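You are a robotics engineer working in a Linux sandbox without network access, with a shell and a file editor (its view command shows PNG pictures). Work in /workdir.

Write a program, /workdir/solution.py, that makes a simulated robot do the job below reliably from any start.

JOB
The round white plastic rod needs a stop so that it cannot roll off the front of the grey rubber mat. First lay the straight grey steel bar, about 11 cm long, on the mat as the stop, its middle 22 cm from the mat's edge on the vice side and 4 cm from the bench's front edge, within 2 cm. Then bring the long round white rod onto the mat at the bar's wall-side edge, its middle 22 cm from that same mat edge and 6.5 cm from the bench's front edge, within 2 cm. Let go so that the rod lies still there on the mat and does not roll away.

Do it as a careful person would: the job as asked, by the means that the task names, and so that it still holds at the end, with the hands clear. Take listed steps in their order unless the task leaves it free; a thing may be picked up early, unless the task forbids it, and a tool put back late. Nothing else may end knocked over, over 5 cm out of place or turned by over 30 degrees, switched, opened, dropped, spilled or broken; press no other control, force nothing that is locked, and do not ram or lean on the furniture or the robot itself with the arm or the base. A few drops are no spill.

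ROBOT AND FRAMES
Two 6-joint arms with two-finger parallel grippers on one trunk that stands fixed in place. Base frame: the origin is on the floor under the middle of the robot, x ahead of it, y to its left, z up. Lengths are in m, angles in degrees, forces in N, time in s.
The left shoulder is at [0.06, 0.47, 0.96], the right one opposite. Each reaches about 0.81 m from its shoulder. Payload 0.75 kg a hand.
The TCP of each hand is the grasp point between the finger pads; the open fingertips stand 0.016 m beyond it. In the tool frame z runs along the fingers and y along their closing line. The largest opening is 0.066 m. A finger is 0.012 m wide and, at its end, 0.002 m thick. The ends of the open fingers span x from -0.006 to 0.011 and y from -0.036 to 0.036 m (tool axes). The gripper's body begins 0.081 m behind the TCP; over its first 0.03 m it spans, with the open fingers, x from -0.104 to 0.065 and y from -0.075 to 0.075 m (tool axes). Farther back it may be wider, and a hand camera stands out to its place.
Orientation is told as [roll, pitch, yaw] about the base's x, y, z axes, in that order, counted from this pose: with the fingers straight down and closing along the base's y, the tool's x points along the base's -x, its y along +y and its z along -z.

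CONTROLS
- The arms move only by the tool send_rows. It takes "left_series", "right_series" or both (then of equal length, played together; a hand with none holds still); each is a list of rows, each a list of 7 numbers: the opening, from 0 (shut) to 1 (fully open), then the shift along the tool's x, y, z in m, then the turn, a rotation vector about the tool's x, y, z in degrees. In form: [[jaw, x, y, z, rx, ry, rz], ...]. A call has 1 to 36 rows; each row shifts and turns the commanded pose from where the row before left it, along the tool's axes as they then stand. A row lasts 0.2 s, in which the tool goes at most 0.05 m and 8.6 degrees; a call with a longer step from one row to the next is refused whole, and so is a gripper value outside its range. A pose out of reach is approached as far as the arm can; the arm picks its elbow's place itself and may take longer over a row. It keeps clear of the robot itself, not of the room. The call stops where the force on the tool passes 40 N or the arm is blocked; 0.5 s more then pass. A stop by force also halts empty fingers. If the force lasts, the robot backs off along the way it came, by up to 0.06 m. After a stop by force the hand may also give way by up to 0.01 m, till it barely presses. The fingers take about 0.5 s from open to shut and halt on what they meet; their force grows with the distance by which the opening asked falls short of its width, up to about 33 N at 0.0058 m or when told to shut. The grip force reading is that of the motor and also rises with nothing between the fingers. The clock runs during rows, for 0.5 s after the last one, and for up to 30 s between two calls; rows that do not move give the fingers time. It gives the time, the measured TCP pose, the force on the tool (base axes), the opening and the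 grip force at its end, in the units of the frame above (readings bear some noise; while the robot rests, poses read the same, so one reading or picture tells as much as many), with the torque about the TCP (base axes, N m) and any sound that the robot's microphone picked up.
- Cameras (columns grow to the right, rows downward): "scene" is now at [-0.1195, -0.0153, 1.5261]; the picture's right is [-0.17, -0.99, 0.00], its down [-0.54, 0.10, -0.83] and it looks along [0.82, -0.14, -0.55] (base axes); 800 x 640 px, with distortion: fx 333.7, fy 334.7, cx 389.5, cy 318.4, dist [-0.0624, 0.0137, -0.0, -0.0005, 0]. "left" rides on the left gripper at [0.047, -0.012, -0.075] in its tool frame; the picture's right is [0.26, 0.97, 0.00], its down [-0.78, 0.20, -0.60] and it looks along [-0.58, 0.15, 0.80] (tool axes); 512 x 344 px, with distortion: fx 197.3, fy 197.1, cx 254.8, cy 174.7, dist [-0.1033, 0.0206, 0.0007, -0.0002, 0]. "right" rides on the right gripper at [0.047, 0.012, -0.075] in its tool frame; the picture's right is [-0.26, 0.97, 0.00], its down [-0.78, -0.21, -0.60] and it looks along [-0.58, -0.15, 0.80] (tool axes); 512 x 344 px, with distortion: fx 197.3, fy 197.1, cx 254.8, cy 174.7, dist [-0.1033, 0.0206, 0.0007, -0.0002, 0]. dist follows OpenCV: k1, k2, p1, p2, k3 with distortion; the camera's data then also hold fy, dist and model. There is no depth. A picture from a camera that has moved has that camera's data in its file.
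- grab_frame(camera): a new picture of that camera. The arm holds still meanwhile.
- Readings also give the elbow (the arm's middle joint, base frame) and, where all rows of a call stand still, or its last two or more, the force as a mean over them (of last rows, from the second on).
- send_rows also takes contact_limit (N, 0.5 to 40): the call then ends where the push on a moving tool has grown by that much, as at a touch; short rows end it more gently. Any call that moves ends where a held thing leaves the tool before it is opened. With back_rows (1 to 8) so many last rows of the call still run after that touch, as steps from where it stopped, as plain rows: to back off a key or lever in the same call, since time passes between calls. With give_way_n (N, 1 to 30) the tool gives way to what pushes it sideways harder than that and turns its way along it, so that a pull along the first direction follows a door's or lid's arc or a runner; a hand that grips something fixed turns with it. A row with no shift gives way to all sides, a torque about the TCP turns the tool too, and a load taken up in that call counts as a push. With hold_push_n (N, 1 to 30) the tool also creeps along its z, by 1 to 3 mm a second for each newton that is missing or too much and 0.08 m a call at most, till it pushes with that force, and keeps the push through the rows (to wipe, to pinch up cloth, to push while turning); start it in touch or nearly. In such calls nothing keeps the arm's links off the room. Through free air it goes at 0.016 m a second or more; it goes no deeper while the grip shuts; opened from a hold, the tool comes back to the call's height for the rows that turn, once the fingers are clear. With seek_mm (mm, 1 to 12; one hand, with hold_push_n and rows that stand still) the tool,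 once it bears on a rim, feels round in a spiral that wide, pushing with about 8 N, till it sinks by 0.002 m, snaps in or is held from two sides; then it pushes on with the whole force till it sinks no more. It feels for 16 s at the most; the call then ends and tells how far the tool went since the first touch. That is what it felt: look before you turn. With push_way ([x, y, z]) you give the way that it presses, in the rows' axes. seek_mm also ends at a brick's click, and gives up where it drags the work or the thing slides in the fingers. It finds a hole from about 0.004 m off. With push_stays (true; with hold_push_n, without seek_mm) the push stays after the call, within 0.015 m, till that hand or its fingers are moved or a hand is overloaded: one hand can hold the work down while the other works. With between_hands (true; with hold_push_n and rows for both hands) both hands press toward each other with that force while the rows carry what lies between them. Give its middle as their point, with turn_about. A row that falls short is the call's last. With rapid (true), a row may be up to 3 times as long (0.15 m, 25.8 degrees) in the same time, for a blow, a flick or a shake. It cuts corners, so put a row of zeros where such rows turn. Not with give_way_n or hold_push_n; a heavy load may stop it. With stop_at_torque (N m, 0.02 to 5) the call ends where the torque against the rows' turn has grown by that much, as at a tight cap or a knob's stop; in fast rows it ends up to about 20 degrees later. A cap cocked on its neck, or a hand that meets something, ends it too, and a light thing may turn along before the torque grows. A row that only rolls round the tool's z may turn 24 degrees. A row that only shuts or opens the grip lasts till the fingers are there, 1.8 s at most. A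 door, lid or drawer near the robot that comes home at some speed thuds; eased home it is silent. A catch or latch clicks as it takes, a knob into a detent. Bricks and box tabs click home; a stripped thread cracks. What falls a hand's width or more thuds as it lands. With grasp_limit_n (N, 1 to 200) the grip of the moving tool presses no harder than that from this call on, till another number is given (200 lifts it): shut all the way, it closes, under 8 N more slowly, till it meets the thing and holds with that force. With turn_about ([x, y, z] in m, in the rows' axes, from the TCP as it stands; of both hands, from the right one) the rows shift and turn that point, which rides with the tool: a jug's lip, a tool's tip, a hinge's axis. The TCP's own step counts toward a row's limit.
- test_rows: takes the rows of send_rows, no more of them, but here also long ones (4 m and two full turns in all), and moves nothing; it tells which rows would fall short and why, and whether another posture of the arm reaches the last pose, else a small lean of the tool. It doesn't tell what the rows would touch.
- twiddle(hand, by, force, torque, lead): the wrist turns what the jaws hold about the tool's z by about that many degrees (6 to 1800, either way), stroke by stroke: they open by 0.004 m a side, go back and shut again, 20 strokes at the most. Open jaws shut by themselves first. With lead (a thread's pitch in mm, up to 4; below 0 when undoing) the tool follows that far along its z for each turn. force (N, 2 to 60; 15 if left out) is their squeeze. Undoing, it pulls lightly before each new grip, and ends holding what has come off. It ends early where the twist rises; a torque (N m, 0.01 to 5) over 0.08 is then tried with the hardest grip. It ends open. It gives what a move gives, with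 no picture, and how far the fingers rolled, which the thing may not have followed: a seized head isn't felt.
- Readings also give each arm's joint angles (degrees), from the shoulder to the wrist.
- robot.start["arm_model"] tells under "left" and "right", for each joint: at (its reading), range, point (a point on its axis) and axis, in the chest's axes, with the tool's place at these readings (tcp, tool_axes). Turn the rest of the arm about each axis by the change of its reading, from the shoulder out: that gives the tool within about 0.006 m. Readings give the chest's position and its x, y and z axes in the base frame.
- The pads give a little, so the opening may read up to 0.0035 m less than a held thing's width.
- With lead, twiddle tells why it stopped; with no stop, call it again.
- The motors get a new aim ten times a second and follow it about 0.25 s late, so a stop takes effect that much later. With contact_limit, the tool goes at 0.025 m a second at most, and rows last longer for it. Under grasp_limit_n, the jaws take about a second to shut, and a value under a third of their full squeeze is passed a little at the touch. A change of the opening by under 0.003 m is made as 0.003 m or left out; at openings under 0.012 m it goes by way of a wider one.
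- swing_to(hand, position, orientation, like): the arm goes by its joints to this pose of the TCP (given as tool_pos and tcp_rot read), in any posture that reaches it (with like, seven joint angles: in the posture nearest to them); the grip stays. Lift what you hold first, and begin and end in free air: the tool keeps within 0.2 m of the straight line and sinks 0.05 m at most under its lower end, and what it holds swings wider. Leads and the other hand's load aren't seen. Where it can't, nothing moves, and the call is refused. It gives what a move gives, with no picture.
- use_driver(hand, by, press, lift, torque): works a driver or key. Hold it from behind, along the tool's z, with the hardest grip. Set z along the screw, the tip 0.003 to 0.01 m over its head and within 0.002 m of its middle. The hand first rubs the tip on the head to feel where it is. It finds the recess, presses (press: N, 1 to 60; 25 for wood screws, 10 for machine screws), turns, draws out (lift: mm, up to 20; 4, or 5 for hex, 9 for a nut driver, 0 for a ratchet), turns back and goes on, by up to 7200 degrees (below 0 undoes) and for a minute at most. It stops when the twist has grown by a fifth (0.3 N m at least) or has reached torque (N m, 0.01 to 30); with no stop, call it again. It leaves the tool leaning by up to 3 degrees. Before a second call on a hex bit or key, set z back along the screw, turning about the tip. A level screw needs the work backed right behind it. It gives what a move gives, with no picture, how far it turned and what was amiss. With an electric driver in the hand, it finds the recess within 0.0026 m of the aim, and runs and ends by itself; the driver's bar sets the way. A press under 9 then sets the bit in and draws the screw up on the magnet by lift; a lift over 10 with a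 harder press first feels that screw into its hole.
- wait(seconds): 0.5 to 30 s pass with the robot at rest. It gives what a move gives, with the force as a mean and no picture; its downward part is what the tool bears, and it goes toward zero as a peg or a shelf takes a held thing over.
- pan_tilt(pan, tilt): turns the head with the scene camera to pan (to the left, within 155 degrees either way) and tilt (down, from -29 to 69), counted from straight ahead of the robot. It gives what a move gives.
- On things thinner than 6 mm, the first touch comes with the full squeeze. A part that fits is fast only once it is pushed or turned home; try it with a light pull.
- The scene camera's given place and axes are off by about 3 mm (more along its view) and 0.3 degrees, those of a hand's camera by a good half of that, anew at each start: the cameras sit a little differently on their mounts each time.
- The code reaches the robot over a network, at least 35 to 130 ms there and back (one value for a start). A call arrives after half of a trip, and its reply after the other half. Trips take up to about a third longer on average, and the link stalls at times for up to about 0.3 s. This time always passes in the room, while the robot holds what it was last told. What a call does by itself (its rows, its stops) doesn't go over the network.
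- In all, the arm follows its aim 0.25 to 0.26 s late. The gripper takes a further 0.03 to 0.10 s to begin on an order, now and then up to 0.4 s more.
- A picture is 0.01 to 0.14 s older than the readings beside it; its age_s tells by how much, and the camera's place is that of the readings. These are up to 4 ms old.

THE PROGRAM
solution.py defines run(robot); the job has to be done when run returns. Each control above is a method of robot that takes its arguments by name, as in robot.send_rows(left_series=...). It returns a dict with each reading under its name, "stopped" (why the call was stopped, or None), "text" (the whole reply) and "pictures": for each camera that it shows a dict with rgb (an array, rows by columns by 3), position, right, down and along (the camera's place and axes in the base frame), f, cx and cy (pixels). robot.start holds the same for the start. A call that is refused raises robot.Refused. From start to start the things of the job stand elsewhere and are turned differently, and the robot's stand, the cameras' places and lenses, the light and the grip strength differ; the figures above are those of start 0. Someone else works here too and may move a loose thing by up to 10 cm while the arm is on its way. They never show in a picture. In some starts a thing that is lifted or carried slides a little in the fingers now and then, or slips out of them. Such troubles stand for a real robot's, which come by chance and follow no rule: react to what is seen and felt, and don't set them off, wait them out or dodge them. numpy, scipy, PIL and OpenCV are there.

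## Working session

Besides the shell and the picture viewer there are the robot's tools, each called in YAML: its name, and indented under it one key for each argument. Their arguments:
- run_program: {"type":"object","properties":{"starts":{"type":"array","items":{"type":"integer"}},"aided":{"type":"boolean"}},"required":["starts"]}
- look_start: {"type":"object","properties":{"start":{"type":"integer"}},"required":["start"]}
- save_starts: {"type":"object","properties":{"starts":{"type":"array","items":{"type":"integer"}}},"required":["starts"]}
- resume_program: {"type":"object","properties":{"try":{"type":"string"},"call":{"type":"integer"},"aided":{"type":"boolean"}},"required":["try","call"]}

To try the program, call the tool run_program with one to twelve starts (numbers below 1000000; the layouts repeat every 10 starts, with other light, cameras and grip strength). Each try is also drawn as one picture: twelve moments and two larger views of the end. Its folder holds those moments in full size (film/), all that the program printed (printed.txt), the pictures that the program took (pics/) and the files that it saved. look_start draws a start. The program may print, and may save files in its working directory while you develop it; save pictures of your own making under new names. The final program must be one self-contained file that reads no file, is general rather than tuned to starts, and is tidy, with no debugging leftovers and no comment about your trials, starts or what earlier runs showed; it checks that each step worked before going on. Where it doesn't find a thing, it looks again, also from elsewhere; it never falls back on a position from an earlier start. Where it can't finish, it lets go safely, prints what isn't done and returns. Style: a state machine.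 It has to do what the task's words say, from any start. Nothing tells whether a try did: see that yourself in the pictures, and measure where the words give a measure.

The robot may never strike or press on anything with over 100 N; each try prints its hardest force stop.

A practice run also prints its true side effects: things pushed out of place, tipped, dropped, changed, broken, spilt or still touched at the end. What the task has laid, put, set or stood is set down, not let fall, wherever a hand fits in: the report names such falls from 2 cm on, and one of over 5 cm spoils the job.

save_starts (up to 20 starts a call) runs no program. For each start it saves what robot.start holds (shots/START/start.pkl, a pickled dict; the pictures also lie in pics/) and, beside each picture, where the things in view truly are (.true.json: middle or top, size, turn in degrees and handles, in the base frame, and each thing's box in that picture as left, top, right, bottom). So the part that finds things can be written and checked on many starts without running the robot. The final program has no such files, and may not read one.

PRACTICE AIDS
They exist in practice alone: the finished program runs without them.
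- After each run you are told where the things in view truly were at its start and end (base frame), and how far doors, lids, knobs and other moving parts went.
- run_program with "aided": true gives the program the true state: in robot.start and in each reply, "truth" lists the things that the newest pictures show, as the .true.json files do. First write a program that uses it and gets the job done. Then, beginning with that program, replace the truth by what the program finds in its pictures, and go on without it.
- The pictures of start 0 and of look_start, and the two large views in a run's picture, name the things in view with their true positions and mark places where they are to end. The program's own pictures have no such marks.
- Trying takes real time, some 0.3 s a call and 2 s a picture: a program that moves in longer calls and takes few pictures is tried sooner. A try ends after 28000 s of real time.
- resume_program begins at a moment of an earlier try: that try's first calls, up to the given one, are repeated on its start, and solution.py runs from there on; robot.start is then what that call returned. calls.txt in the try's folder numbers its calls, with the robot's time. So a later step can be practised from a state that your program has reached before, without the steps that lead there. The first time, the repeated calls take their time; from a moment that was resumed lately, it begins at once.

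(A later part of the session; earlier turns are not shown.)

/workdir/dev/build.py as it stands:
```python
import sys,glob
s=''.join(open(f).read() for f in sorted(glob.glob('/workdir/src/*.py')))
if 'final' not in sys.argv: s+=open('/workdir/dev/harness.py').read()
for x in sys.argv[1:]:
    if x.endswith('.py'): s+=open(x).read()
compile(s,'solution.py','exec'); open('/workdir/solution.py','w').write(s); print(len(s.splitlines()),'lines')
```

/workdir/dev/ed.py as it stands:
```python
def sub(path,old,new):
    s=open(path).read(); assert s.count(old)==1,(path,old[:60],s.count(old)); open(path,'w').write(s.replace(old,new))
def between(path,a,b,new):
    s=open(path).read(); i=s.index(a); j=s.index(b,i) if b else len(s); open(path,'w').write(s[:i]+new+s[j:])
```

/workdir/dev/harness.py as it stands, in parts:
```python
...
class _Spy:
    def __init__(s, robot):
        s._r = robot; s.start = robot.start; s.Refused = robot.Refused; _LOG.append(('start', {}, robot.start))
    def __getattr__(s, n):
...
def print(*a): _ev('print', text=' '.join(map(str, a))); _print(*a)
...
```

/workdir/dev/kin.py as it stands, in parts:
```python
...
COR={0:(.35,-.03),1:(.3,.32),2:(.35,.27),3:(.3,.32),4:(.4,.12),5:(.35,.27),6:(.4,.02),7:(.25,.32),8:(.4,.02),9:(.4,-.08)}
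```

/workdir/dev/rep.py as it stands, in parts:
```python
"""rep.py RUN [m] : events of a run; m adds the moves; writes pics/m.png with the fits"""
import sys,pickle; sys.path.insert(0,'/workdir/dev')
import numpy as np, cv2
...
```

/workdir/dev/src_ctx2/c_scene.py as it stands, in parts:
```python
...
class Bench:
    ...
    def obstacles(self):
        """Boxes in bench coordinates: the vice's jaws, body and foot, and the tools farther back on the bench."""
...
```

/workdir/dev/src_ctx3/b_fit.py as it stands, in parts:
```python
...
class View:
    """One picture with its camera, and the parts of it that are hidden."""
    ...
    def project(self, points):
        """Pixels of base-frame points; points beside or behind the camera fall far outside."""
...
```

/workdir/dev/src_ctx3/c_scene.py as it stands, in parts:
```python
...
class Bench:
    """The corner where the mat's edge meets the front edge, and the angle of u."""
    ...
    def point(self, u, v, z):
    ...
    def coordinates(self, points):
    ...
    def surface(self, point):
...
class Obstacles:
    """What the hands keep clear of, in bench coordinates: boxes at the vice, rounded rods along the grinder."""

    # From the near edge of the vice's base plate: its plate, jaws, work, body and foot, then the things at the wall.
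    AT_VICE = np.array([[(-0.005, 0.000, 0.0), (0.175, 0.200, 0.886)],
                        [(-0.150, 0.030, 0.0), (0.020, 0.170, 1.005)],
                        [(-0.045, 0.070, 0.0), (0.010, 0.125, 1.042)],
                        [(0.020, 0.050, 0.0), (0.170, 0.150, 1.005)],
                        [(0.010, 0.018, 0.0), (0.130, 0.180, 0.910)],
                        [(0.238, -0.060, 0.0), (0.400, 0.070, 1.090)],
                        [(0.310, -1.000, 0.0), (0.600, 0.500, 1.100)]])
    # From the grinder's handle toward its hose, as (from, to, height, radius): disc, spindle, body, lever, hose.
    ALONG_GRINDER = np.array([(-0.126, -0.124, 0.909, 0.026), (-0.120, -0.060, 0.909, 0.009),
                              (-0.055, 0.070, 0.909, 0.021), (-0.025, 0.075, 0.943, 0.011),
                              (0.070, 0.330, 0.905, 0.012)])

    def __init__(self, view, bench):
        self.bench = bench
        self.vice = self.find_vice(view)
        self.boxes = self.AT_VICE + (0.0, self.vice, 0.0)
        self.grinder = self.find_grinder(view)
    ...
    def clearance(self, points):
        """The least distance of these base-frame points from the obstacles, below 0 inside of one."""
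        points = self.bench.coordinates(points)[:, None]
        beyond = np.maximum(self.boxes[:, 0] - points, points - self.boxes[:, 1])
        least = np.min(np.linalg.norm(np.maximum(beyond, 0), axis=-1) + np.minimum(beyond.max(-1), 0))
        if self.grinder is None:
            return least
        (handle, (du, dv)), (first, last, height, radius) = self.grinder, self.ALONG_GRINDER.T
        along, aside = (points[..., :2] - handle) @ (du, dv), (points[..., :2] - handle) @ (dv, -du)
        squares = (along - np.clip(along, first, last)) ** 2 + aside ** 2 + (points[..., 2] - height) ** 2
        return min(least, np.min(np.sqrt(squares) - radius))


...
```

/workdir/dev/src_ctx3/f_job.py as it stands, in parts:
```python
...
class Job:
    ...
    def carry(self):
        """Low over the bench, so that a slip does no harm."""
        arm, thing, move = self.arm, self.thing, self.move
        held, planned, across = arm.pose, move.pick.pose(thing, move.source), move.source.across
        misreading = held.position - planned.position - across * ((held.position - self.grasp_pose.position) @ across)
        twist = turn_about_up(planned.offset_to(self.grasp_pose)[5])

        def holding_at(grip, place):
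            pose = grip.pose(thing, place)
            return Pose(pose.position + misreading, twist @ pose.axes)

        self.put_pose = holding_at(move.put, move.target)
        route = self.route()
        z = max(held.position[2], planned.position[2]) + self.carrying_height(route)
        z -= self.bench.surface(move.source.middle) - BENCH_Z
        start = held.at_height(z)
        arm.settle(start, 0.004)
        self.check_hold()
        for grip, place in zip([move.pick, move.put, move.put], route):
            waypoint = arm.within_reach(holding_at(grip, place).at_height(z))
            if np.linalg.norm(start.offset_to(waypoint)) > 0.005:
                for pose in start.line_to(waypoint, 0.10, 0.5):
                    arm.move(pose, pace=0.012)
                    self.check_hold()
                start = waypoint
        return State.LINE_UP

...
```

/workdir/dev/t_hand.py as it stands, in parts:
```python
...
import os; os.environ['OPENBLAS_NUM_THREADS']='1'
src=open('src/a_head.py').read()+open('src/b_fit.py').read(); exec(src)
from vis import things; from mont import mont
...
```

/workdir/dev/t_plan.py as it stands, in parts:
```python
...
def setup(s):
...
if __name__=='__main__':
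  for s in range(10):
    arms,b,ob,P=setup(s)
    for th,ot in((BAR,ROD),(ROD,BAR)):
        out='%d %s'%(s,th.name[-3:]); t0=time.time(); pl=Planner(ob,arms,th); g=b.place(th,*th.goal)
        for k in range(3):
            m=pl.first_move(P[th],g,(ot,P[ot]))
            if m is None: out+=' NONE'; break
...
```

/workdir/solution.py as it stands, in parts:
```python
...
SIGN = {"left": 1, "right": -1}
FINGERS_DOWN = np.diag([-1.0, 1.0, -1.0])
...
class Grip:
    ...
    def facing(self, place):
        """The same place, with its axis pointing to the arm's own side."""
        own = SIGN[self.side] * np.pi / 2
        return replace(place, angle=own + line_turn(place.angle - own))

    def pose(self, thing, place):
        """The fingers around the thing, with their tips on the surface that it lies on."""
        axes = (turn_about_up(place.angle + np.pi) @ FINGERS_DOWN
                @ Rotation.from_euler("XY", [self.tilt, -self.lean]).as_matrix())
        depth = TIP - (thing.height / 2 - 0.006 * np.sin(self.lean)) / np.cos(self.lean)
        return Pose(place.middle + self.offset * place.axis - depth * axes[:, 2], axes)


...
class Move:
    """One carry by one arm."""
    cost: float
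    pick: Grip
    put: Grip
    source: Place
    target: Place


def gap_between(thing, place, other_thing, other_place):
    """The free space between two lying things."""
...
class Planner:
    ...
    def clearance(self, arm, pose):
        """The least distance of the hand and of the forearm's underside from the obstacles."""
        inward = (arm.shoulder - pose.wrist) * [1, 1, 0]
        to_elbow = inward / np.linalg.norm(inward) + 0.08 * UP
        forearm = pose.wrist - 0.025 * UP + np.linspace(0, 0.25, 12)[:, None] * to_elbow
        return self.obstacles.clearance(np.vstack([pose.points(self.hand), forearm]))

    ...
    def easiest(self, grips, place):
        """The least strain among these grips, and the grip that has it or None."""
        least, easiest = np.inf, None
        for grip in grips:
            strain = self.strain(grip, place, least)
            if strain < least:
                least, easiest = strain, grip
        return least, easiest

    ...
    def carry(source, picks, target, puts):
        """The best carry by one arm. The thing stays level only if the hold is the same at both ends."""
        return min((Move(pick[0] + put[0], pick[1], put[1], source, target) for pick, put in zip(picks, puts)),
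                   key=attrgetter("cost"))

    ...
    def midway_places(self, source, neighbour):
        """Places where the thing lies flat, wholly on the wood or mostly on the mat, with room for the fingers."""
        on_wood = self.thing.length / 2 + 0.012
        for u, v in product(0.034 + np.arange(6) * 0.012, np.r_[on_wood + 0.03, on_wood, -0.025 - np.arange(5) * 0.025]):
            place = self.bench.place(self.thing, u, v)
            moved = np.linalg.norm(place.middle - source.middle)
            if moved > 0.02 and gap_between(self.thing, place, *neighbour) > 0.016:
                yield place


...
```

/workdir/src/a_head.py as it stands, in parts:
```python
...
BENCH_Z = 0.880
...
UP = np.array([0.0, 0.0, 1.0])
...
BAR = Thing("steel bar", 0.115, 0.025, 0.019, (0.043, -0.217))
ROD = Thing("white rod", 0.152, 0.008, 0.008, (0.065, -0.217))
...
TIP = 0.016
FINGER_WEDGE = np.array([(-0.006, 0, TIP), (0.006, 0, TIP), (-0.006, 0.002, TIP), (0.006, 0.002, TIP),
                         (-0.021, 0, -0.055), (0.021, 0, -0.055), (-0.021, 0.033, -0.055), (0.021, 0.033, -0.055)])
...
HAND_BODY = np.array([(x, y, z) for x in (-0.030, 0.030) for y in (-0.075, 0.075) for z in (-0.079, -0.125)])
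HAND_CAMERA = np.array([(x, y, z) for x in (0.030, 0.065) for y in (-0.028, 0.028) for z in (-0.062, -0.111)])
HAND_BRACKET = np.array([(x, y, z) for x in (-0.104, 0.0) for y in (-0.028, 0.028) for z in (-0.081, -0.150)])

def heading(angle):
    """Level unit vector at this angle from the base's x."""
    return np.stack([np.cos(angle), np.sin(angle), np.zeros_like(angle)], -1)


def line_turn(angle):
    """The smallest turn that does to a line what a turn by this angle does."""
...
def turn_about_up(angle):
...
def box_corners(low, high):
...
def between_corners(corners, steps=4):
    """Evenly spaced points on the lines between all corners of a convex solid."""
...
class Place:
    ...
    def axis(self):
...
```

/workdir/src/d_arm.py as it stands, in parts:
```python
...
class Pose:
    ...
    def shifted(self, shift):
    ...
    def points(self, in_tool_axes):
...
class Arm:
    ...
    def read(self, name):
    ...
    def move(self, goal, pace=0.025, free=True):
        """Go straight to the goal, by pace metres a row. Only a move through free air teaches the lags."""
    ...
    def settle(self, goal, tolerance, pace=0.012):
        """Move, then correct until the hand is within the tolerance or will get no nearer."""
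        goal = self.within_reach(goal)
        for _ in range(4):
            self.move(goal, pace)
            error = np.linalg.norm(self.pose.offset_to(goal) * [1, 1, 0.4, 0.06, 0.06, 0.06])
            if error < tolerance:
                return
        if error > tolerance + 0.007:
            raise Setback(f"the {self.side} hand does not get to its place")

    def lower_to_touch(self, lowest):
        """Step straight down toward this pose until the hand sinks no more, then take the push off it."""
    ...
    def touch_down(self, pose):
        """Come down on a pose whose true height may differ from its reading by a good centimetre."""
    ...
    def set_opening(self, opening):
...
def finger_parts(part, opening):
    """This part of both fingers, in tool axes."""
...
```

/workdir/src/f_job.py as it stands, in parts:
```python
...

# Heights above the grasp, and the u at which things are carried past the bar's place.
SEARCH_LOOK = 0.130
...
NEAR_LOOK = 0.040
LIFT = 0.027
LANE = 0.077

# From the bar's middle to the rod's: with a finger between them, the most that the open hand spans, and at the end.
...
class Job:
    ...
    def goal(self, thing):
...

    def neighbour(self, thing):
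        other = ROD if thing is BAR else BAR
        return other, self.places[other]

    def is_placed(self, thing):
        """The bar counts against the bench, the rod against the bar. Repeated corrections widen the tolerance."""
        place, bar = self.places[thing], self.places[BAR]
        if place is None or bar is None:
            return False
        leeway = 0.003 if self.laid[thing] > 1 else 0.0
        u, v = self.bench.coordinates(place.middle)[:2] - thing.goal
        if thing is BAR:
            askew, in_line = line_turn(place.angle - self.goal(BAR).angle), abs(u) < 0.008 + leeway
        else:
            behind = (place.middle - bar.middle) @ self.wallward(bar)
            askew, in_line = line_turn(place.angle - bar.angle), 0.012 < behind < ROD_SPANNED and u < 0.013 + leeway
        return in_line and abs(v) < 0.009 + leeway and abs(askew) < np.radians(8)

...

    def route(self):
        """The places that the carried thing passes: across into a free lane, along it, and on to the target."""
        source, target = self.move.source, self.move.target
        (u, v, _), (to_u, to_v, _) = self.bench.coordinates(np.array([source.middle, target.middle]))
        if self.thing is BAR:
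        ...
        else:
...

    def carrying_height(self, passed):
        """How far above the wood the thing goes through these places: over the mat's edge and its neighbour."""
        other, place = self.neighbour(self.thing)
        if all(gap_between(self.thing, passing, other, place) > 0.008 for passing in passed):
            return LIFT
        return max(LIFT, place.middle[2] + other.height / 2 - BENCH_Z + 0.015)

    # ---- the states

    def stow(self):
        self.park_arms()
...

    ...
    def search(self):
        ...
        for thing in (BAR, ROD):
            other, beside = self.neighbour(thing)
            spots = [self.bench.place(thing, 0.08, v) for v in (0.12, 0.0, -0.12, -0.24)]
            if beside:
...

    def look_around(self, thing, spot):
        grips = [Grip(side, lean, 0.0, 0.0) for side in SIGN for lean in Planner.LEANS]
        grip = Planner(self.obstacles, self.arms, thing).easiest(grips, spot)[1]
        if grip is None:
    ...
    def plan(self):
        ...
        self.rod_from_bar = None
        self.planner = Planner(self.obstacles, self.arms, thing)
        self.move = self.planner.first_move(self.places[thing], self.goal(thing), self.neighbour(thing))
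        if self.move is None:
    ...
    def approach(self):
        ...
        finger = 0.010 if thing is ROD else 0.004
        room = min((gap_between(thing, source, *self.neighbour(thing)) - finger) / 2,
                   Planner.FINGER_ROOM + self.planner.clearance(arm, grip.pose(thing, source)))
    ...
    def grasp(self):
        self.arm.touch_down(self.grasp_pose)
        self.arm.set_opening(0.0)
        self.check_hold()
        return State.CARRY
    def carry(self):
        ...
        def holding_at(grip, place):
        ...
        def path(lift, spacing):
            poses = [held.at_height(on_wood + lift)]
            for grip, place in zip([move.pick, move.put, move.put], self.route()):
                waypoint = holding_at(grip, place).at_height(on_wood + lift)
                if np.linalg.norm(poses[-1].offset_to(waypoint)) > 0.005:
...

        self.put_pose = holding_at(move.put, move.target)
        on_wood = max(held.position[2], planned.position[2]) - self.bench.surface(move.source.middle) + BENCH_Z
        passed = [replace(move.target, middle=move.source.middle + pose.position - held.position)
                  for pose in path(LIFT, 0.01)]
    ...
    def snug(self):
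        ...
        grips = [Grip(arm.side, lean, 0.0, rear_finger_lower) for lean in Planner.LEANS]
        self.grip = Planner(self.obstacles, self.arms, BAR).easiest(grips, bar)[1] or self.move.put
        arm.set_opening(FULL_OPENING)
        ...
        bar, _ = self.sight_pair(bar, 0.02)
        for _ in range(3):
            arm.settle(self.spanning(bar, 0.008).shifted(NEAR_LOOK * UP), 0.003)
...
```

```bash
cd /workdir && cat > src/e_plan.py <<'E'


# ---------------------------------------------------------------- planning

# The u at which things are carried past the bar's place.
LANE = 0.079


@dataclass(frozen=True)
class Grip:
    """How a hand holds a thing: leaning and off its middle toward the arm's own side, and tilted across it."""
    side: str
    lean: float
    offset: float
    tilt: float

    def facing(self, place):
        """The same place, with its axis pointing to the arm's own side."""
        own = SIGN[self.side] * np.pi / 2
        return replace(place, angle=own + line_turn(place.angle - own))

    def pose(self, thing, place):
        """The fingers around the thing, with their tips on the surface that it lies on."""
        axes = (turn_about_up(place.angle + np.pi) @ FINGERS_DOWN
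                @ Rotation.from_euler("XY", [self.tilt, -self.lean]).as_matrix())
        below = thing.height / 2 - 0.006 * abs(np.sin(self.lean)) - thing.width / 2 * abs(np.sin(self.tilt))
        tips = place.middle + (self.offset - below * np.tan(self.lean)) * place.axis - below * UP
        return Pose(tips - TIP * axes[:, 2], axes)

    @property
    def is_steep(self):
        return abs(self.tilt) > np.radians(12)

    def can_lift(self, thing):
        """A steep grip, or one at the heavy bar's end, is only good for drawing the thing along the bench."""
        return not self.is_steep and (thing is ROD or self.offset == 0)


@dataclass(frozen=True)
class Station:
    """A place with, for each arm and each hold, the easiest grip there, its strain and whether it can lift."""
    place: Place
    grips: tuple
    strains: np.ndarray
    lifts: np.ndarray


@dataclass(frozen=True)
class Move:
    """One carry by one arm."""
    cost: float
    pick: Grip
    put: Grip
    source: Place
    target: Place


class Planner:
    """Chooses the arm and its grip, and places to grip anew or change hands where one grip cannot do it all."""
    EACH_MOVE = 5.0
    FINGER_ROOM = 0.005
    LEANS = np.radians(np.r_[-20:12:4, 12:41:2])
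    TILTS = np.radians([0, -3, 3, -6, 6, -10, 10, -14, 14, -18, 18, -22, 22, -26, 26])

    def __init__(self, obstacles, arms, thing, places):
        self.obstacles, self.bench, self.arms, self.thing = obstacles, obstacles.bench, arms, thing
        self.neighbour = places[other_than(thing)]
        self.reach, offsets = (REACH, (0.0, 0.02, 0.04)) if thing is ROD else (REACH_WITH_BAR, (0.0, 0.035))
        self.holds = list(product(SIGN, self.LEANS, offsets))
        wrist = box_corners((-0.035, -0.035, -0.125), (0.035, 0.035, -0.230))
        fingers = finger_parts(FINGER_WEDGE, thing.width + 2 * self.FINGER_ROOM)
        parts = [between_corners(part, 5) for part in fingers]
        parts += [between_corners(part, 2) for part in (HAND_BODY, HAND_CAMERA, HAND_BRACKET, wrist)]
        self.hand = np.unique(np.vstack(parts).round(4), axis=0)

    def gap(self, place):
        """The free space between the thing, lying here, and the other one."""
        if self.neighbour is None:
            return np.inf
        lines = [p.middle[:2] + np.linspace(-0.5, 0.5, 80)[:, None] * (t.length - t.width / 2) * p.axis[:2]
                 for t, p in ((self.thing, place), (other_than(self.thing), self.neighbour))]
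        return np.linalg.norm(lines[0][:, None] - lines[1], axis=-1).min() - (BAR.width + ROD.width) / 2

    def clearance(self, arm, pose):
        """The least distance of the hand and of the forearm's underside from the obstacles."""
        inward = (arm.shoulder - pose.wrist) * [1, 1, 0]
        to_elbow = inward / np.linalg.norm(inward) + 0.08 * UP
        forearm = pose.wrist - 0.025 * UP + np.linspace(0, 0.25, 12)[:, None] * to_elbow
        return self.obstacles.clearance(np.vstack([pose.points(self.hand), forearm]))

    def strain(self, grip, place, bound):
        """How awkward a grip is: far from upright, at the mat's edge, at the end of the reach or near an obstacle."""
        strain = (np.degrees(grip.lean) / 25) ** 4 + (grip.offset / 0.05) ** 2 + (np.degrees(grip.tilt) / 6) ** 2
        if strain >= bound:
            return np.inf
        arm, pose = self.arms[grip.side], grip.pose(self.thing, grip.facing(place))
        middle, tips = self.bench.coordinates(np.array([place.middle, pose.points(TIP * UP)]))[:, 1]
        spare = self.reach - np.linalg.norm(pose.wrist + 0.03 * UP - arm.shoulder)
        strain += 4 * (tips * np.sign(middle) < 0.015) + (max(0.02 - spare, 0) / 0.008) ** 2
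        if strain >= bound or not 0 < spare < 0.37:
            return np.inf
        clearance = self.clearance(arm, pose)
        return strain + (max(0.02 - clearance, 0) / 0.006) ** 2 if clearance > -0.003 else np.inf

    def easiest(self, grips, place):
        """The least strain among these grips, and the grip that has it or None."""
        least, easiest = np.inf, None
        for grip in grips:
            strain = self.strain(grip, place, least)
            if strain < least:
                least, easiest = strain, grip
        return least, easiest

    def station(self, place, most_tilt):
        tilts = self.TILTS[np.abs(self.TILTS) <= np.radians(most_tilt)]
        strains, grips = zip(*(self.easiest([Grip(*hold, tilt) for tilt in tilts], place) for hold in self.holds))
        lifts = [grip is not None and grip.can_lift(self.thing) for grip in grips]
        return Station(place, grips, np.array(strains), np.array(lifts))

    def carry(self, start, end, may_draw=False):
        """The best carry by one arm. The thing stays level only if the hold is the same at both ends."""
        costs = self.EACH_MOVE + start.strains + end.strains + np.where(start.lifts, 0, 1 if may_draw else np.inf)
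        best = np.argmin(costs)
        return Move(costs[best], start.grips[best], end.grips[best], start.place, end.place)

    def first_move(self, source, goal):
        """The first carry of the easiest way from the source to the goal in up to three carries, or None."""
        start, stations = self.station(source, 26), [self.station(goal, 6)]
        if self.carry(start, stations[0]).cost > 2 * self.EACH_MOVE:
            stations += [self.station(place, 10) for place in self.midway_places(source)]
        costs = np.array([[self.carry(a, b).cost for b in stations] for a in stations])
        costs[0, 0] = 0
        to_go = np.min(costs + costs[:, 0], 1)
        moves = [self.carry(start, station, self.may_draw(source, station.place)) for station in stations]
        totals = to_go + [move.cost for move in moves]
        if not np.isfinite(totals.min()):
            return None
        best = moves[np.argmin(totals)]
        return replace(best, source=best.pick.facing(best.source), target=best.put.facing(best.target))

    def midway_places(self, source):
        """Places where the thing lies flat, wholly on the wood or mostly on the mat, with room for the fingers."""
        on_wood = self.thing.length / 2 + 0.012
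        for u, v in product(0.034 + np.arange(6) * 0.012, np.r_[on_wood + 0.03, on_wood, -0.025 - np.arange(5) * 0.025]):
            place = self.bench.place(self.thing, u, v)
            if np.linalg.norm(place.middle - source.middle) > 0.02 and self.gap(place) > 0.016:
                yield place

    def route(self, source, target):
        """The places that the carried thing passes: across into a free lane, along it, and on to the target."""
        (u, v, _), (to_u, to_v, _) = self.bench.coordinates(np.array([source.middle, target.middle]))
        if self.thing is BAR:
            lane = np.clip(u, to_u, max(to_u, LANE))
            stops = [(lane, v), (lane, max(to_v, min(v, -0.07))), (to_u, to_v)]
        else:
            stops = [(max(to_u, LANE), v), (max(to_u, LANE), to_v), (to_u, to_v)]
        return [replace(self.bench.place(self.thing, *stop), angle=target.angle) for stop in stops]

    def may_draw(self, source, target):
        """Whether the route goes neither up onto the mat nor across the other thing."""
        ends = [source] + self.route(source, target)
        passed = [replace(b, middle=middle) for a, b in zip(ends, ends[1:]) for middle in np.linspace(a.middle, b.middle, 6)]
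        return target.middle[2] < source.middle[2] + 0.004 and all(self.gap(place) > 0.004 for place in passed)
E
python - <<'E'
import sys; sys.path.insert(0,'/workdir/dev')
from ed import *
import os; os.chdir('/workdir')
sub('src/a_head.py','''def heading(angle):''','''def other_than(thing):
    return ROD if thing is BAR else BAR


def heading(angle):''')
J='src/f_job.py'
sub(J,'''# Heights above the grasp, and the u at which things are carried past the bar's place.''','''# Heights above the grasp.''')
sub(J,'''LIFT = 0.027
LANE = 0.077
''','''LIFT = 0.027
DRAW = 0.012
''')
between(J,'''    def neighbour(self, thing):''','''    def is_placed''','''    def planner_for(self, thing):
        return Planner(self.obstacles, self.arms, thing, self.places)

''')
between(J,'''    def route(self):''','''    # ---- the states''','''    def carrying_height(self, passed):
        """How far above its height on the wood the thing goes through these places."""
        planner, source = self.planner, self.move.source
        if not self.move.pick.can_lift(self.thing):
            return self.bench.surface(source.middle) - BENCH_Z + DRAW
        if all(planner.gap(place) > 0.008 for place in passed):
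            return LIFT
        return max(LIFT, planner.neighbour.middle[2] + other_than(self.thing).height / 2 - BENCH_Z + 0.015)

''')
sub(J,'''            other, beside = self.neighbour(thing)
            spots =''','''            beside = self.places[other_than(thing)]
            spots =''')
sub(J,'''Planner(self.obstacles, self.arms, thing).easiest(grips, spot)[1]''','''self.planner_for(thing).easiest(grips, spot)[1]''')
sub(J,'''        other, beside = self.neighbour(thing)
        if beside and''','''        other, beside = other_than(thing), self.places[other_than(thing)]
        if beside and''')
sub(J,'''        self.planner = Planner(self.obstacles, self.arms, thing)
        self.move = self.planner.first_move(self.places[thing], self.goal(thing), self.neighbour(thing))''','''        self.planner = self.planner_for(thing)
        self.move = self.planner.first_move(self.places[thing], self.goal(thing))''')
sub(J,'''(gap_between(thing, source, *self.neighbour(thing)) - finger) / 2''','''(self.planner.gap(source) - finger) / 2''')
sub(J,'''Planner(self.obstacles, self.arms, BAR).easiest''','''self.planner_for(BAR).easiest''')
sub(J,'''        self.arm.touch_down(self.grasp_pose)
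        self.arm.set_opening(0.0)
''','''        """In a steep grip one finger rests on the bench first. The other gets lower once they are nearly shut."""
        self.arm.touch_down(self.grasp_pose)
        if self.move.pick.is_steep:
            self.arm.set_opening(np.hypot(self.thing.width, self.thing.height) + 0.002)
            self.arm.lower_to_touch(self.grasp_pose.shifted(-0.025 * UP))
        self.arm.set_opening(0.0)
''')
sub(J,'''            for grip, place in zip([move.pick, move.put, move.put], self.route()):
''','''            for grip, place in zip([move.pick, move.put, move.put], route):
''')
sub(J,'''        self.put_pose = holding_at(move.put, move.target)
''','''        self.put_pose = holding_at(move.put, move.target)
        route = self.planner.route(move.source, move.target)[:2 if thing is ROD and self.is_last_leg else 3]
''')
s=open('dev/t_plan.py').read()
s=s.replace("pl=Planner(ob,arms,th)","pl=Planner(ob,arms,th,P)").replace("pl.first_move(P[th],g,(ot,P[ot]))","pl.first_move(P[th],g)").replace("range(3):","range(4):")
s=s.replace("  for s in range(10):\n    arms,b,ob,P=setup(s)\n    for th,ot in((BAR,ROD),(ROD,BAR)):","  for job in sys.argv[1:] or '0123456789':\n    s,*uv=map(int,job.split(',')); arms,b,ob,P=setup(s)\n    if uv: P[BAR]=b.place(BAR,uv[0]/1e3,uv[1]/1e3)\n    for th,ot in((BAR,ROD),(ROD,BAR))[:1 if uv else 2]:").replace("'%d %s'%(s,","'%s %s'%(job,")
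open('dev/t_plan.py','w').write(s)
E
python dev/t_plan.py > /tmp/a.txt & python dev/t_plan.py 9,199,135 9,220,140 9,200,100 9,170,90 9,190,200 4,210,130 4,200,180 0,195,120 6,200,100 5,225,130 8,148,120 > /tmp/b.txt; wait; cat /tmp/a.txt /tmp/b.txt
```

```text
0 bar | l off 0.00 c8.8 lean 26 tilt 0 -6 to [ 0.034 -0.025] span 0.516 0.555 clr 0.022 0.072 | r off 0.00 c5.0 lean 4 tilt 0 0 to [ 0.043 -0.217] span 0.540 0.427 clr 0.050 0.035 5.3s
0 rod | r off 0.04 c9.4 lean 24 tilt 3 3 to [ 0.065 -0.217] span 0.558 0.390 clr 0.069 0.014 0.6s
1 bar | l off 0.00 c5.7 lean 16 tilt 0 0 to [ 0.043 -0.217] span 0.397 0.455 clr 0.016 0.025 0.2s
1 rod | l off 0.00 c5.0 lean 0 tilt 0 0 to [ 0.065 -0.217] span 0.315 0.512 clr 0.084 0.024 0.5s
2 bar | l off 0.00 c5.0 lean 8 tilt 0 0 to [ 0.043 -0.217] span 0.442 0.544 clr 0.025 0.032 0.2s
2 rod | l off 0.00 c5.0 lean 8 tilt 0 0 to [ 0.065 -0.217] span 0.367 0.557 clr 0.035 0.025 0.7s
3 bar | l off 0.00 c5.0 lean 0 tilt 0 0 to [ 0.043 -0.217] span 0.387 0.499 clr 0.023 0.036 0.2s
3 rod | l off 0.00 c5.0 lean 0 tilt 0 0 to [ 0.065 -0.217] span 0.315 0.512 clr 0.083 0.024 0.4s
4 bar | l off 0.00 c7.9 lean 24 tilt 0 -6 to [ 0.034 -0.125] span 0.511 0.553 clr 0.036 0.052 | r off 0.00 c6.5 lean 22 tilt 3 0 to [ 0.043 -0.217] span 0.551 0.506 clr 0.039 0.031 3.6s
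4 rod | l off 0.00 c5.0 lean 8 tilt 0 0 to [ 0.034 -0.05 ] span 0.458 0.558 clr 0.056 0.053 | r off 0.04 c10.3 lean 24 tilt 6 3 to [ 0.065 -0.217] span 0.562 0.488 clr 0.036 0.014 9.8s
5 bar | l off 0.00 c5.0 lean 8 tilt 0 0 to [ 0.043 -0.217] span 0.455 0.544 clr 0.033 0.032 0.2s
5 rod | l off 0.00 c5.0 lean 8 tilt 0 0 to [ 0.065 -0.217] span 0.352 0.557 clr 0.033 0.025 0.6s
6 bar | l off 0.00 c14.6 lean 32 tilt 0 -10 to [ 0.034 -0.075] span 0.540 0.559 clr 0.019 0.069 | r off 0.00 c5.1 lean 12 tilt 0 0 to [ 0.043 -0.217] span 0.550 0.475 clr 0.037 0.033 3.0s
6 rod | l off 0.00 c7.0 lean 24 tilt 0 -3 to [ 0.034 -0.025] span 0.493 0.558 clr 0.045 0.068 | r off 0.02 c5.8 lean 16 tilt 0 0 to [ 0.065 -0.217] span 0.559 0.477 clr 0.038 0.018 5.0s
7 bar | l off 0.00 c5.0 lean 0 tilt 0 0 to [ 0.043 -0.217] span 0.335 0.473 clr 0.052 0.036 0.3s
7 rod | l off 0.00 c5.0 lean 0 tilt 0 0 to [ 0.065 -0.217] span 0.277 0.484 clr 0.052 0.024 0.5s
8 bar | l off 0.00 c12.6 lean 24 tilt 6 -10 to [ 0.058 -0.025] span 0.495 0.559 clr 0.015 0.060 | r off 0.00 c8.0 lean 24 tilt 6 0 to [ 0.043 -0.217] span 0.554 0.453 clr 0.029 0.030 5.0s
8 rod | l off 0.00 c6.9 lean 24 tilt 0 -3 to [ 0.034 -0.025] span 0.476 0.558 clr 0.050 0.068 | r off 0.02 c5.8 lean 16 tilt 0 0 to [ 0.065 -0.217] span 0.559 0.477 clr 0.038 0.018 6.9s
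9 bar | l off 0.00 c15.1 lean 28 tilt -10 -6 to [0.082 0.1  ] span 0.560 0.557 clr 0.014 0.019 | r off 0.00 c13.7 lean 32 tilt 10 0 to [ 0.043 -0.217] span 0.556 0.413 clr 0.037 0.026 8.8s
9 rod | r off 0.02 c8.6 lean 24 tilt 6 3 to [ 0.065 -0.217] span 0.562 0.429 clr 0.058 0.018 0.5s
347
9,199,135 bar | l off 0.04 c40.6 lean 18 tilt -26 -6 to [0.082 0.1  ] span 0.569 0.559 clr 0.005 0.032 | r off 0.00 c13.7 lean 32 tilt 10 0 to [ 0.043 -0.217] span 0.556 0.413 clr 0.037 0.026 9.9s
9,220,140 bar NONE 3.3s
9,200,100 bar | l off 0.04 c48.3 lean 30 tilt -26 -3 to [0.082 0.07 ] span 0.569 0.556 clr 0.000 0.014 | r off 0.00 c9.6 lean 28 tilt 6 0 to [ 0.043 -0.217] span 0.556 0.418 clr 0.033 0.028 3.5s
9,170,90 bar | l off 0.04 c32.4 lean 26 tilt -22 -6 to [0.082 0.07 ] span 0.569 0.558 clr 0.011 0.022 | r off 0.00 c9.6 lean 28 tilt 6 0 to [ 0.043 -0.217] span 0.556 0.418 clr 0.033 0.028 3.7s
9,190,200 bar NONE 3.5s
4,210,130 bar | l off 0.00 c19.7 lean -4 tilt -18 0 to [0.07 0.1 ] span 0.563 0.518 clr 0.011 0.050 | l off 0.00 c7.9 lean 24 tilt 0 -6 to [ 0.034 -0.125] span 0.469 0.553 clr 0.052 0.052 | r off 0.00 c6.5 lean 22 tilt 3 0 to [ 0.043 -0.217] span 0.551 0.506 clr 0.039 0.031 5.0s
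4,200,180 bar | l off 0.00 c25.4 lean -16 tilt -22 0 to [0.07 0.1 ] span 0.539 0.540 clr 0.006 0.039 | l off 0.00 c7.9 lean 24 tilt 0 -6 to [ 0.034 -0.125] span 0.469 0.553 clr 0.052 0.052 | r off 0.00 c6.5 lean 22 tilt 3 0 to [ 0.043 -0.217] span 0.551 0.506 clr 0.039 0.031 6.2s
0,195,120 bar | l off 0.04 c24.5 lean 4 tilt -22 0 to [0.07 0.07] span 0.548 0.554 clr 0.008 0.058 | r off 0.00 c8.6 lean 26 tilt 6 0 to [ 0.043 -0.217] span 0.554 0.388 clr 0.045 0.030 5.7s
6,200,100 bar | l off 0.00 c27.2 lean 14 tilt -26 0 to [0.082 0.1  ] span 0.561 0.545 clr 0.016 0.056 | l off 0.00 c14.8 lean 32 tilt 0 -10 to [ 0.034 -0.075] span 0.507 0.559 clr 0.017 0.069 | r off 0.00 c5.1 lean 12 tilt 0 0 to [ 0.043 -0.217] span 0.550 0.475 clr 0.037 0.033 7.4s
5,225,130 bar | l off 0.00 c15.6 lean -16 tilt -14 0 to [0.058 0.099] span 0.508 0.416 clr 0.008 0.046 | l off 0.00 c5.0 lean 8 tilt 0 0 to [ 0.043 -0.217] span 0.393 0.544 clr 0.068 0.032 4.2s
8,148,120 bar | l off 0.00 c10.6 lean 28 tilt -3 -6 to [ 0.058 -0.025] span 0.553 0.558 clr 0.019 0.054 | r off 0.00 c8.0 lean 24 tilt 6 0 to [ 0.043 -0.217] span 0.554 0.453 clr 0.029 0.030 3.5s
347
```

```bash
cd /workdir && python - <<'E'
import pickle,cv2,numpy as np,sys
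sys.path.insert(0,'dev')
exec(''.join(open(f'src/{n}.py').read() for n in('a_head','b_fit','c_scene')))
from kin import COR
from vis import things
outs=[]
for run,s in(('runs/010_start9',9),('runs/006_start3',3)):
    L=pickle.load(open(run+'/log.pkl','rb'))
    sc=[o['pictures']['scene'] for n,k,o in L if n=='grab_frame' and k['camera']=='scene'][0 if s==9 else 1]
    v=View(sc); b=Bench(np.array([COR[s][0],COR[s][1]-.0055,0]),0.)
    ob=Obstacles(v,b); print(ob.vice,ob.grinder)
    a=np.linspace(0,2*np.pi,60); im=cv2.resize(sc['rgb'],None,fx=4,fy=4,interpolation=cv2.INTER_CUBIC)
    for z in(.88,1.06):
        for r,c in((.055,(255,0,0)),(.065,(0,255,0))):
            p=v.project(b.point(.30+r*np.cos(a),.225+r*np.sin(a),z))*4+1.5
            cv2.polylines(im,[p.astype(np.int32)],True,c,1)
    c=(v.project(b.point(.27,.16,.93))*4).astype(int); y0=max(c[1]-330,0)
    outs.append(im[y0:y0+560,c[0]-330:c[0]+300])
cv2.imwrite('pics/a.png',np.hstack(outs)[...,::-1])
E
```

```text
0.22600000000000015 (array([ 0.156, -0.089]), array([-0.20750421, -0.97823413]))
0.22400000000000014 (array([ 0.156, -0.083]), array([-0.186453  , -0.98246388]))
```

View /workdir/pics/a.png

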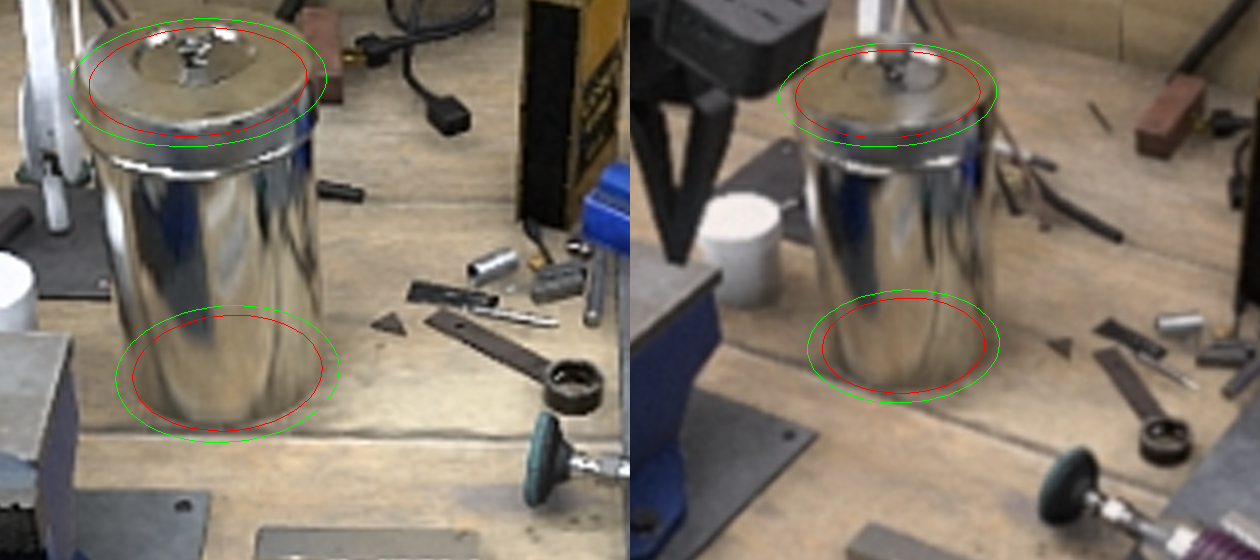

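```bash
cd /workdir && python - <<'E'
import sys; sys.path.insert(0,'/workdir/dev')
from ed import *
C='src/c_scene.py'
sub(C,'''    """What the hands keep clear of, in bench coordinates: boxes at the vice, rounded rods along the grinder."""''','''    """What the hands keep clear of, in bench coordinates: the vice, the can behind it, and the grinder."""''')
sub(C,'''                        [(0.238, -0.060, 0.0), (0.400, 0.070, 1.090)],
                        [(0.310, -1.000, 0.0), (0.600, 0.500, 1.100)]])
''','''                        [(0.310, -1.000, 0.0), (0.600, 0.500, 1.100)]])
    CAN_U, CAN_RADIUS = 0.300, 0.060
''')
sub(C,'''        if self.grinder is None:
            return least
''','''        least = min(least, np.linalg.norm(points[..., :2] - (self.CAN_U, self.vice), axis=-1).min() - self.CAN_RADIUS)
        if self.grinder is None:
            return least
''')
E
python dev/t_plan.py 9,199,135 9,220,140 9,200,100 9,170,90 9,190,200 > /tmp/a.txt & python dev/t_plan.py 4,210,130 4,200,180 0,195,120 6,200,100 5,225,130 > /tmp/b.txt; wait; cat /tmp/a.txt /tmp/b.txt; python dev/build.py; sed -n 8,26p runs/010_start9/calls.txt | cut -c1-150
```

```text
9,199,135 bar | l off 0.04 c40.6 lean 18 tilt -26 -6 to [0.082 0.1  ] span 0.569 0.559 clr 0.005 0.032 | r off 0.00 c13.7 lean 32 tilt 10 0 to [ 0.043 -0.217] span 0.556 0.413 clr 0.037 0.026 8.8s
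9,220,140 bar NONE 4.5s
9,200,100 bar | l off 0.04 c47.8 lean 30 tilt -26 -3 to [0.082 0.07 ] span 0.569 0.556 clr 0.001 0.014 | r off 0.00 c9.6 lean 28 tilt 6 0 to [ 0.043 -0.217] span 0.556 0.418 clr 0.033 0.028 4.8s
9,170,90 bar | l off 0.04 c32.4 lean 26 tilt -22 -6 to [0.082 0.07 ] span 0.569 0.558 clr 0.011 0.022 | r off 0.00 c9.6 lean 28 tilt 6 0 to [ 0.043 -0.217] span 0.556 0.418 clr 0.033 0.028 4.6s
9,190,200 bar NONE 3.3s
347
4,210,130 bar | l off 0.00 c15.6 lean 4 tilt -18 0 to [0.07 0.1 ] span 0.551 0.504 clr 0.015 0.058 | l off 0.00 c7.9 lean 24 tilt 0 -6 to [ 0.034 -0.125] span 0.469 0.553 clr 0.052 0.052 | r off 0.00 c6.5 lean 22 tilt 3 0 to [ 0.043 -0.217] span 0.551 0.506 clr 0.039 0.031 7.0s
4,200,180 bar | l off 0.00 c17.0 lean -16 tilt -18 0 to [0.07 0.1 ] span 0.552 0.540 clr 0.012 0.039 | l off 0.00 c7.9 lean 24 tilt 0 -6 to [ 0.034 -0.125] span 0.469 0.553 clr 0.052 0.052 | r off 0.00 c6.5 lean 22 tilt 3 0 to [ 0.043 -0.217] span 0.551 0.506 clr 0.039 0.031 7.1s
0,195,120 bar | l off 0.00 c15.7 lean 16 tilt -18 0 to [0.07 0.07] span 0.554 0.546 clr 0.018 0.050 | r off 0.00 c8.6 lean 26 tilt 6 0 to [ 0.043 -0.217] span 0.554 0.388 clr 0.045 0.030 5.6s
6,200,100 bar | l off 0.00 c21.7 lean 24 tilt -22 0 to [0.082 0.07 ] span 0.556 0.540 clr 0.021 0.042 | l off 0.00 c14.5 lean 32 tilt 0 -10 to [ 0.034 -0.075] span 0.522 0.559 clr 0.031 0.069 | r off 0.00 c5.1 lean 12 tilt 0 0 to [ 0.043 -0.217] span 0.550 0.475 clr 0.037 0.033 7.3s
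5,225,130 bar | l off 0.00 c6.6 lean -16 tilt -6 0 to [ 0.034 -0.025] span 0.535 0.464 clr 0.017 0.042 | l off 0.00 c5.0 lean 8 tilt 0 0 to [ 0.043 -0.217] span 0.419 0.544 clr 0.057 0.032 3.2s
347
1369 lines
8 15.6 s pan_tilt
9 15.7 s grab_frame
10 23.2 s send_rows
11 25.4 s send_rows
12 25.5 s grab_frame
13 26.9 s send_rows
14 28.9 s send_rows
15 29.0 s grab_frame
16 31.2 s send_rows
17 33.6 s send_rows
18 36.8 s send_rows
19 37.6 s swing_to
20 38.6 s pan_tilt
21 38.7 s grab_frame
22 43.1 s pan_tilt
23 43.1 s grab_frame
24 47.3 s pan_tilt
25 47.3 s grab_frame
26 53.0 s pan_tilt
```

resume_program:
  try: "runs/010_start9"
  call: 19
  aided: true

```text
start 9: the program crashed; ended at 38 s after 0 calls; force stops 0; side effects: none; picture: runs/011_start9/film.png
truly, at the start (base frame, m): tarnished steel bar middle [0.528, 0.048, 0.889], turned -90.0 degrees; rubber bench mat top [0.475, -0.36, 0.888], turned -90.0 degrees; long white rod middle [0.447, 0.036, 0.884], turned -90.0 degrees; throttle lever middle [0.551, -0.199, 0.942], turned to -0.0 degrees (shut 0.0, open 10.0); coupler locking sleeve middle [0.534, -0.276, 0.908], slid to -0.0 (shut 0.0, open 0.005); air hose coupler middle [0.53, -0.297, 0.908], turned -12.0 degrees; air die grinder middle [0.552, -0.194, 0.912], turned -12.0 degrees; medium buffing disc middle [0.722, 0.665, 0.885], turned -90.0 degrees; lamp power switch middle [0.379, -0.2, 0.767], turned to 14.0 degrees (shut -14.0, open 14.0); grinder spindle middle [0.581, -0.064, 0.909], turned to 0.0 degrees (shut 0.0, open 360.0); aluminium workpiece middle [0.38, 0.235, 1.023], turned -90.0 degrees; vice tommy bar middle [0.271, 0.28, 0.882], slid to -0.0 (shut 0.0, open 0.132); vice jaw middle [0.368, 0.237,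 0.955], slid to -0.0004 (shut -0.036, open 0.07); fine buffing disc middle [0.585, -0.043, 0.909], turned -12.0 degrees; coarse buffing disc middle [0.745, 0.775, 0.885], turned -90.0 degrees; fine buffing disc middle [0.772, 0.625, 0.885], turned -90.0 degrees
truly, at the end (base frame, m): tarnished steel bar middle [0.599, 0.049, 0.889], turned -91.0 degrees; rubber bench mat top [0.475, -0.36, 0.888], turned -90.0 degrees; long white rod middle [0.447, 0.036, 0.884], turned -90.0 degrees; aluminium workpiece middle [0.38, 0.235, 1.023], turned -90.0 degrees; vice jaw middle [0.368, 0.237, 0.955], slid to -0.0004 (shut -0.036, open 0.07); vice handle middle [0.274, 0.238, 0.933], turned to -39.4 degrees (shut 0.0, open 360.0); vice tommy bar middle [0.271, 0.28, 0.882], slid to -0.0 (shut 0.0, open 0.132); air hose coupler middle [0.53, -0.297, 0.908], turned -12.0 degrees; coupler locking sleeve middle [0.534, -0.276, 0.908], slid to -0.0 (shut 0.0, open 0.005); throttle safety catch middle [0.543, -0.237, 0.948], turned to -0.0 degrees (shut 0.0, open 65.0); throttle lever middle [0.551, -0.199, 0.942], turned to -0.0 degrees (shut 0.0, open 10.0); rubber bench mat middle [0.63, -0.445, 0.884], turned -91.0 degrees
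truly, parts that move: throttle lever turns from 0 (shut) to 10 (open) degrees: -0 at the start, -0 to -0 on the way, -0 at the end; coupler locking sleeve slides from 0 (shut) to 5 (open) mm: -0 at the start, -0 to -0 on the way, -0 at the end; lamp power switch turns from -14 (shut) to 14 (open) degrees: 14 at the start, 14 to 14 on the way, 14 at the end; grinder spindle turns from 0 (shut) to 360 (open) degrees: 0 at the start, 0 to 0 on the way, 0 at the end; vice tommy bar slides from 0 (shut) to 132 (open) mm: -0 at the start, -0 to -0 on the way, -0 at the end; vice jaw slides from -36 (shut) to 70 (open) mm: -0.4 at the start, -0.4 to -0.4 on the way, -0.4 at the end; vice handle turns from 0 (shut) to 360 (open) degrees: -39.4 at the start, -39.4 to -39.4 on the way, -39.4 at the end; throttle safety catch turns from 0 (shut) to 65 (open) degrees: -0 at the start, -0 to -0 on the way, -0 at the end
Traceback (most recent call last):
  File "solution.py", line 1367, in run
    try: Job(_Spy(robot)).run()
         ~~~^^^^^^^^^^^^^
  File "solution.py", line 959, in __init__
    self.head = np.array(robot.start["pictures"]["scene"]["position"])
                         ~~~~~~~~~~~~~~~~~~~~~~~^^^^^^^^^
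KeyError: 'scene'
```

```bash
cd /workdir && python - <<'E'
import sys; sys.path.insert(0,'/workdir/dev')
from ed import *
sub('dev/harness.py',"s._r = robot; s.start = robot.start;","s._r = robot; s.start = robot.start if 'scene' in robot.start.get('pictures', {}) else dict(robot.start, pictures={'scene': {'position': [-.12, 0, 1.526]}});")
E
python dev/build.py
```

```text
1369 lines
```

resume_program:
  try: "runs/010_start9"
  call: 19
  aided: true

```text
start 9: the program ran to its end; ended at 269 s after 168 calls; force stops 0; side effects: none; picture: runs/012_start9/film.png
truly, at the start (base frame, m): tarnished steel bar middle [0.528, 0.048, 0.889], turned -90.0 degrees; rubber bench mat top [0.475, -0.36, 0.888], turned -90.0 degrees; long white rod middle [0.447, 0.036, 0.884], turned -90.0 degrees; throttle lever middle [0.551, -0.199, 0.942], turned to -0.0 degrees (shut 0.0, open 10.0); coupler locking sleeve middle [0.534, -0.276, 0.908], slid to -0.0 (shut 0.0, open 0.005); air hose coupler middle [0.53, -0.297, 0.908], turned -12.0 degrees; air die grinder middle [0.552, -0.194, 0.912], turned -12.0 degrees; medium buffing disc middle [0.722, 0.665, 0.885], turned -90.0 degrees; lamp power switch middle [0.379, -0.2, 0.767], turned to 14.0 degrees (shut -14.0, open 14.0); grinder spindle middle [0.581, -0.064, 0.909], turned to 0.0 degrees (shut 0.0, open 360.0); aluminium workpiece middle [0.38, 0.235, 1.023], turned -90.0 degrees; vice tommy bar middle [0.271, 0.28, 0.882], slid to -0.0 (shut 0.0, open 0.132); vice jaw middle [0.368, 0.237, 0.955], slid to -0.0004 (shut -0.036, open 0.07); fine buffing disc middle [0.585, -0.043, 0.909], turned -12.0 degrees; coarse buffing disc middle [0.745, 0.775, 0.885], turned -90.0 degrees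; fine buffing disc middle [0.772, 0.625, 0.885], turned -90.0 degrees
truly, at the end (base frame, m): tarnished steel bar middle [0.447, -0.307, 0.897], turned -91.0 degrees; rubber bench mat top [0.475, -0.36, 0.888], turned -90.0 degrees; long white rod middle [0.472, -0.303, 0.892], turned -92.0 degrees; aluminium workpiece middle [0.38, 0.235, 1.023], turned -90.0 degrees; vice jaw middle [0.368, 0.237, 0.955], slid to -0.0004 (shut -0.036, open 0.07); vice handle middle [0.274, 0.238, 0.933], turned to -39.4 degrees (shut 0.0, open 360.0); vice tommy bar middle [0.271, 0.28, 0.882], slid to -0.0 (shut 0.0, open 0.132); air hose coupler middle [0.53, -0.297, 0.908], turned -12.0 degrees; coupler locking sleeve middle [0.534, -0.276, 0.908], slid to -0.0 (shut 0.0, open 0.005); throttle safety catch middle [0.543, -0.237, 0.948], turned to -0.0 degrees (shut 0.0, open 65.0); throttle lever middle [0.551, -0.199, 0.942], turned to -0.0 degrees (shut 0.0, open 10.0); rubber bench mat middle [0.63, -0.445, 0.884], turned -91.0 degrees
truly, parts that move: throttle lever turns from 0 (shut) to 10 (open) degrees: -0 at the start, -0 to -0 on the way, -0 at the end; coupler locking sleeve slides from 0 (shut) to 5 (open) mm: -0 at the start, -0 to -0 on the way, -0 at the end; lamp power switch turns from -14 (shut) to 14 (open) degrees: 14 at the start, 14 to 14 on the way, 14 at the end; grinder spindle turns from 0 (shut) to 360 (open) degrees: 0 at the start, 0 to 0 on the way, 0 at the end; vice tommy bar slides from 0 (shut) to 132 (open) mm: -0 at the start, -0 to -0 on the way, -0 at the end; vice jaw slides from -36 (shut) to 70 (open) mm: -0.4 at the start, -0.4 to -0.4 on the way, -0.4 at the end; vice handle turns from 0 (shut) to 360 (open) degrees: -39.4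 at the start, -39.4 to -39.4 on the way, -39.4 at the end; throttle safety catch turns from 0 (shut) to 65 (open) degrees: -0 at the start, -0 to -0 on the way, -0 at the end
Done: the bar lies on the mat as the stop, and the rod lies still at its wall side.
```

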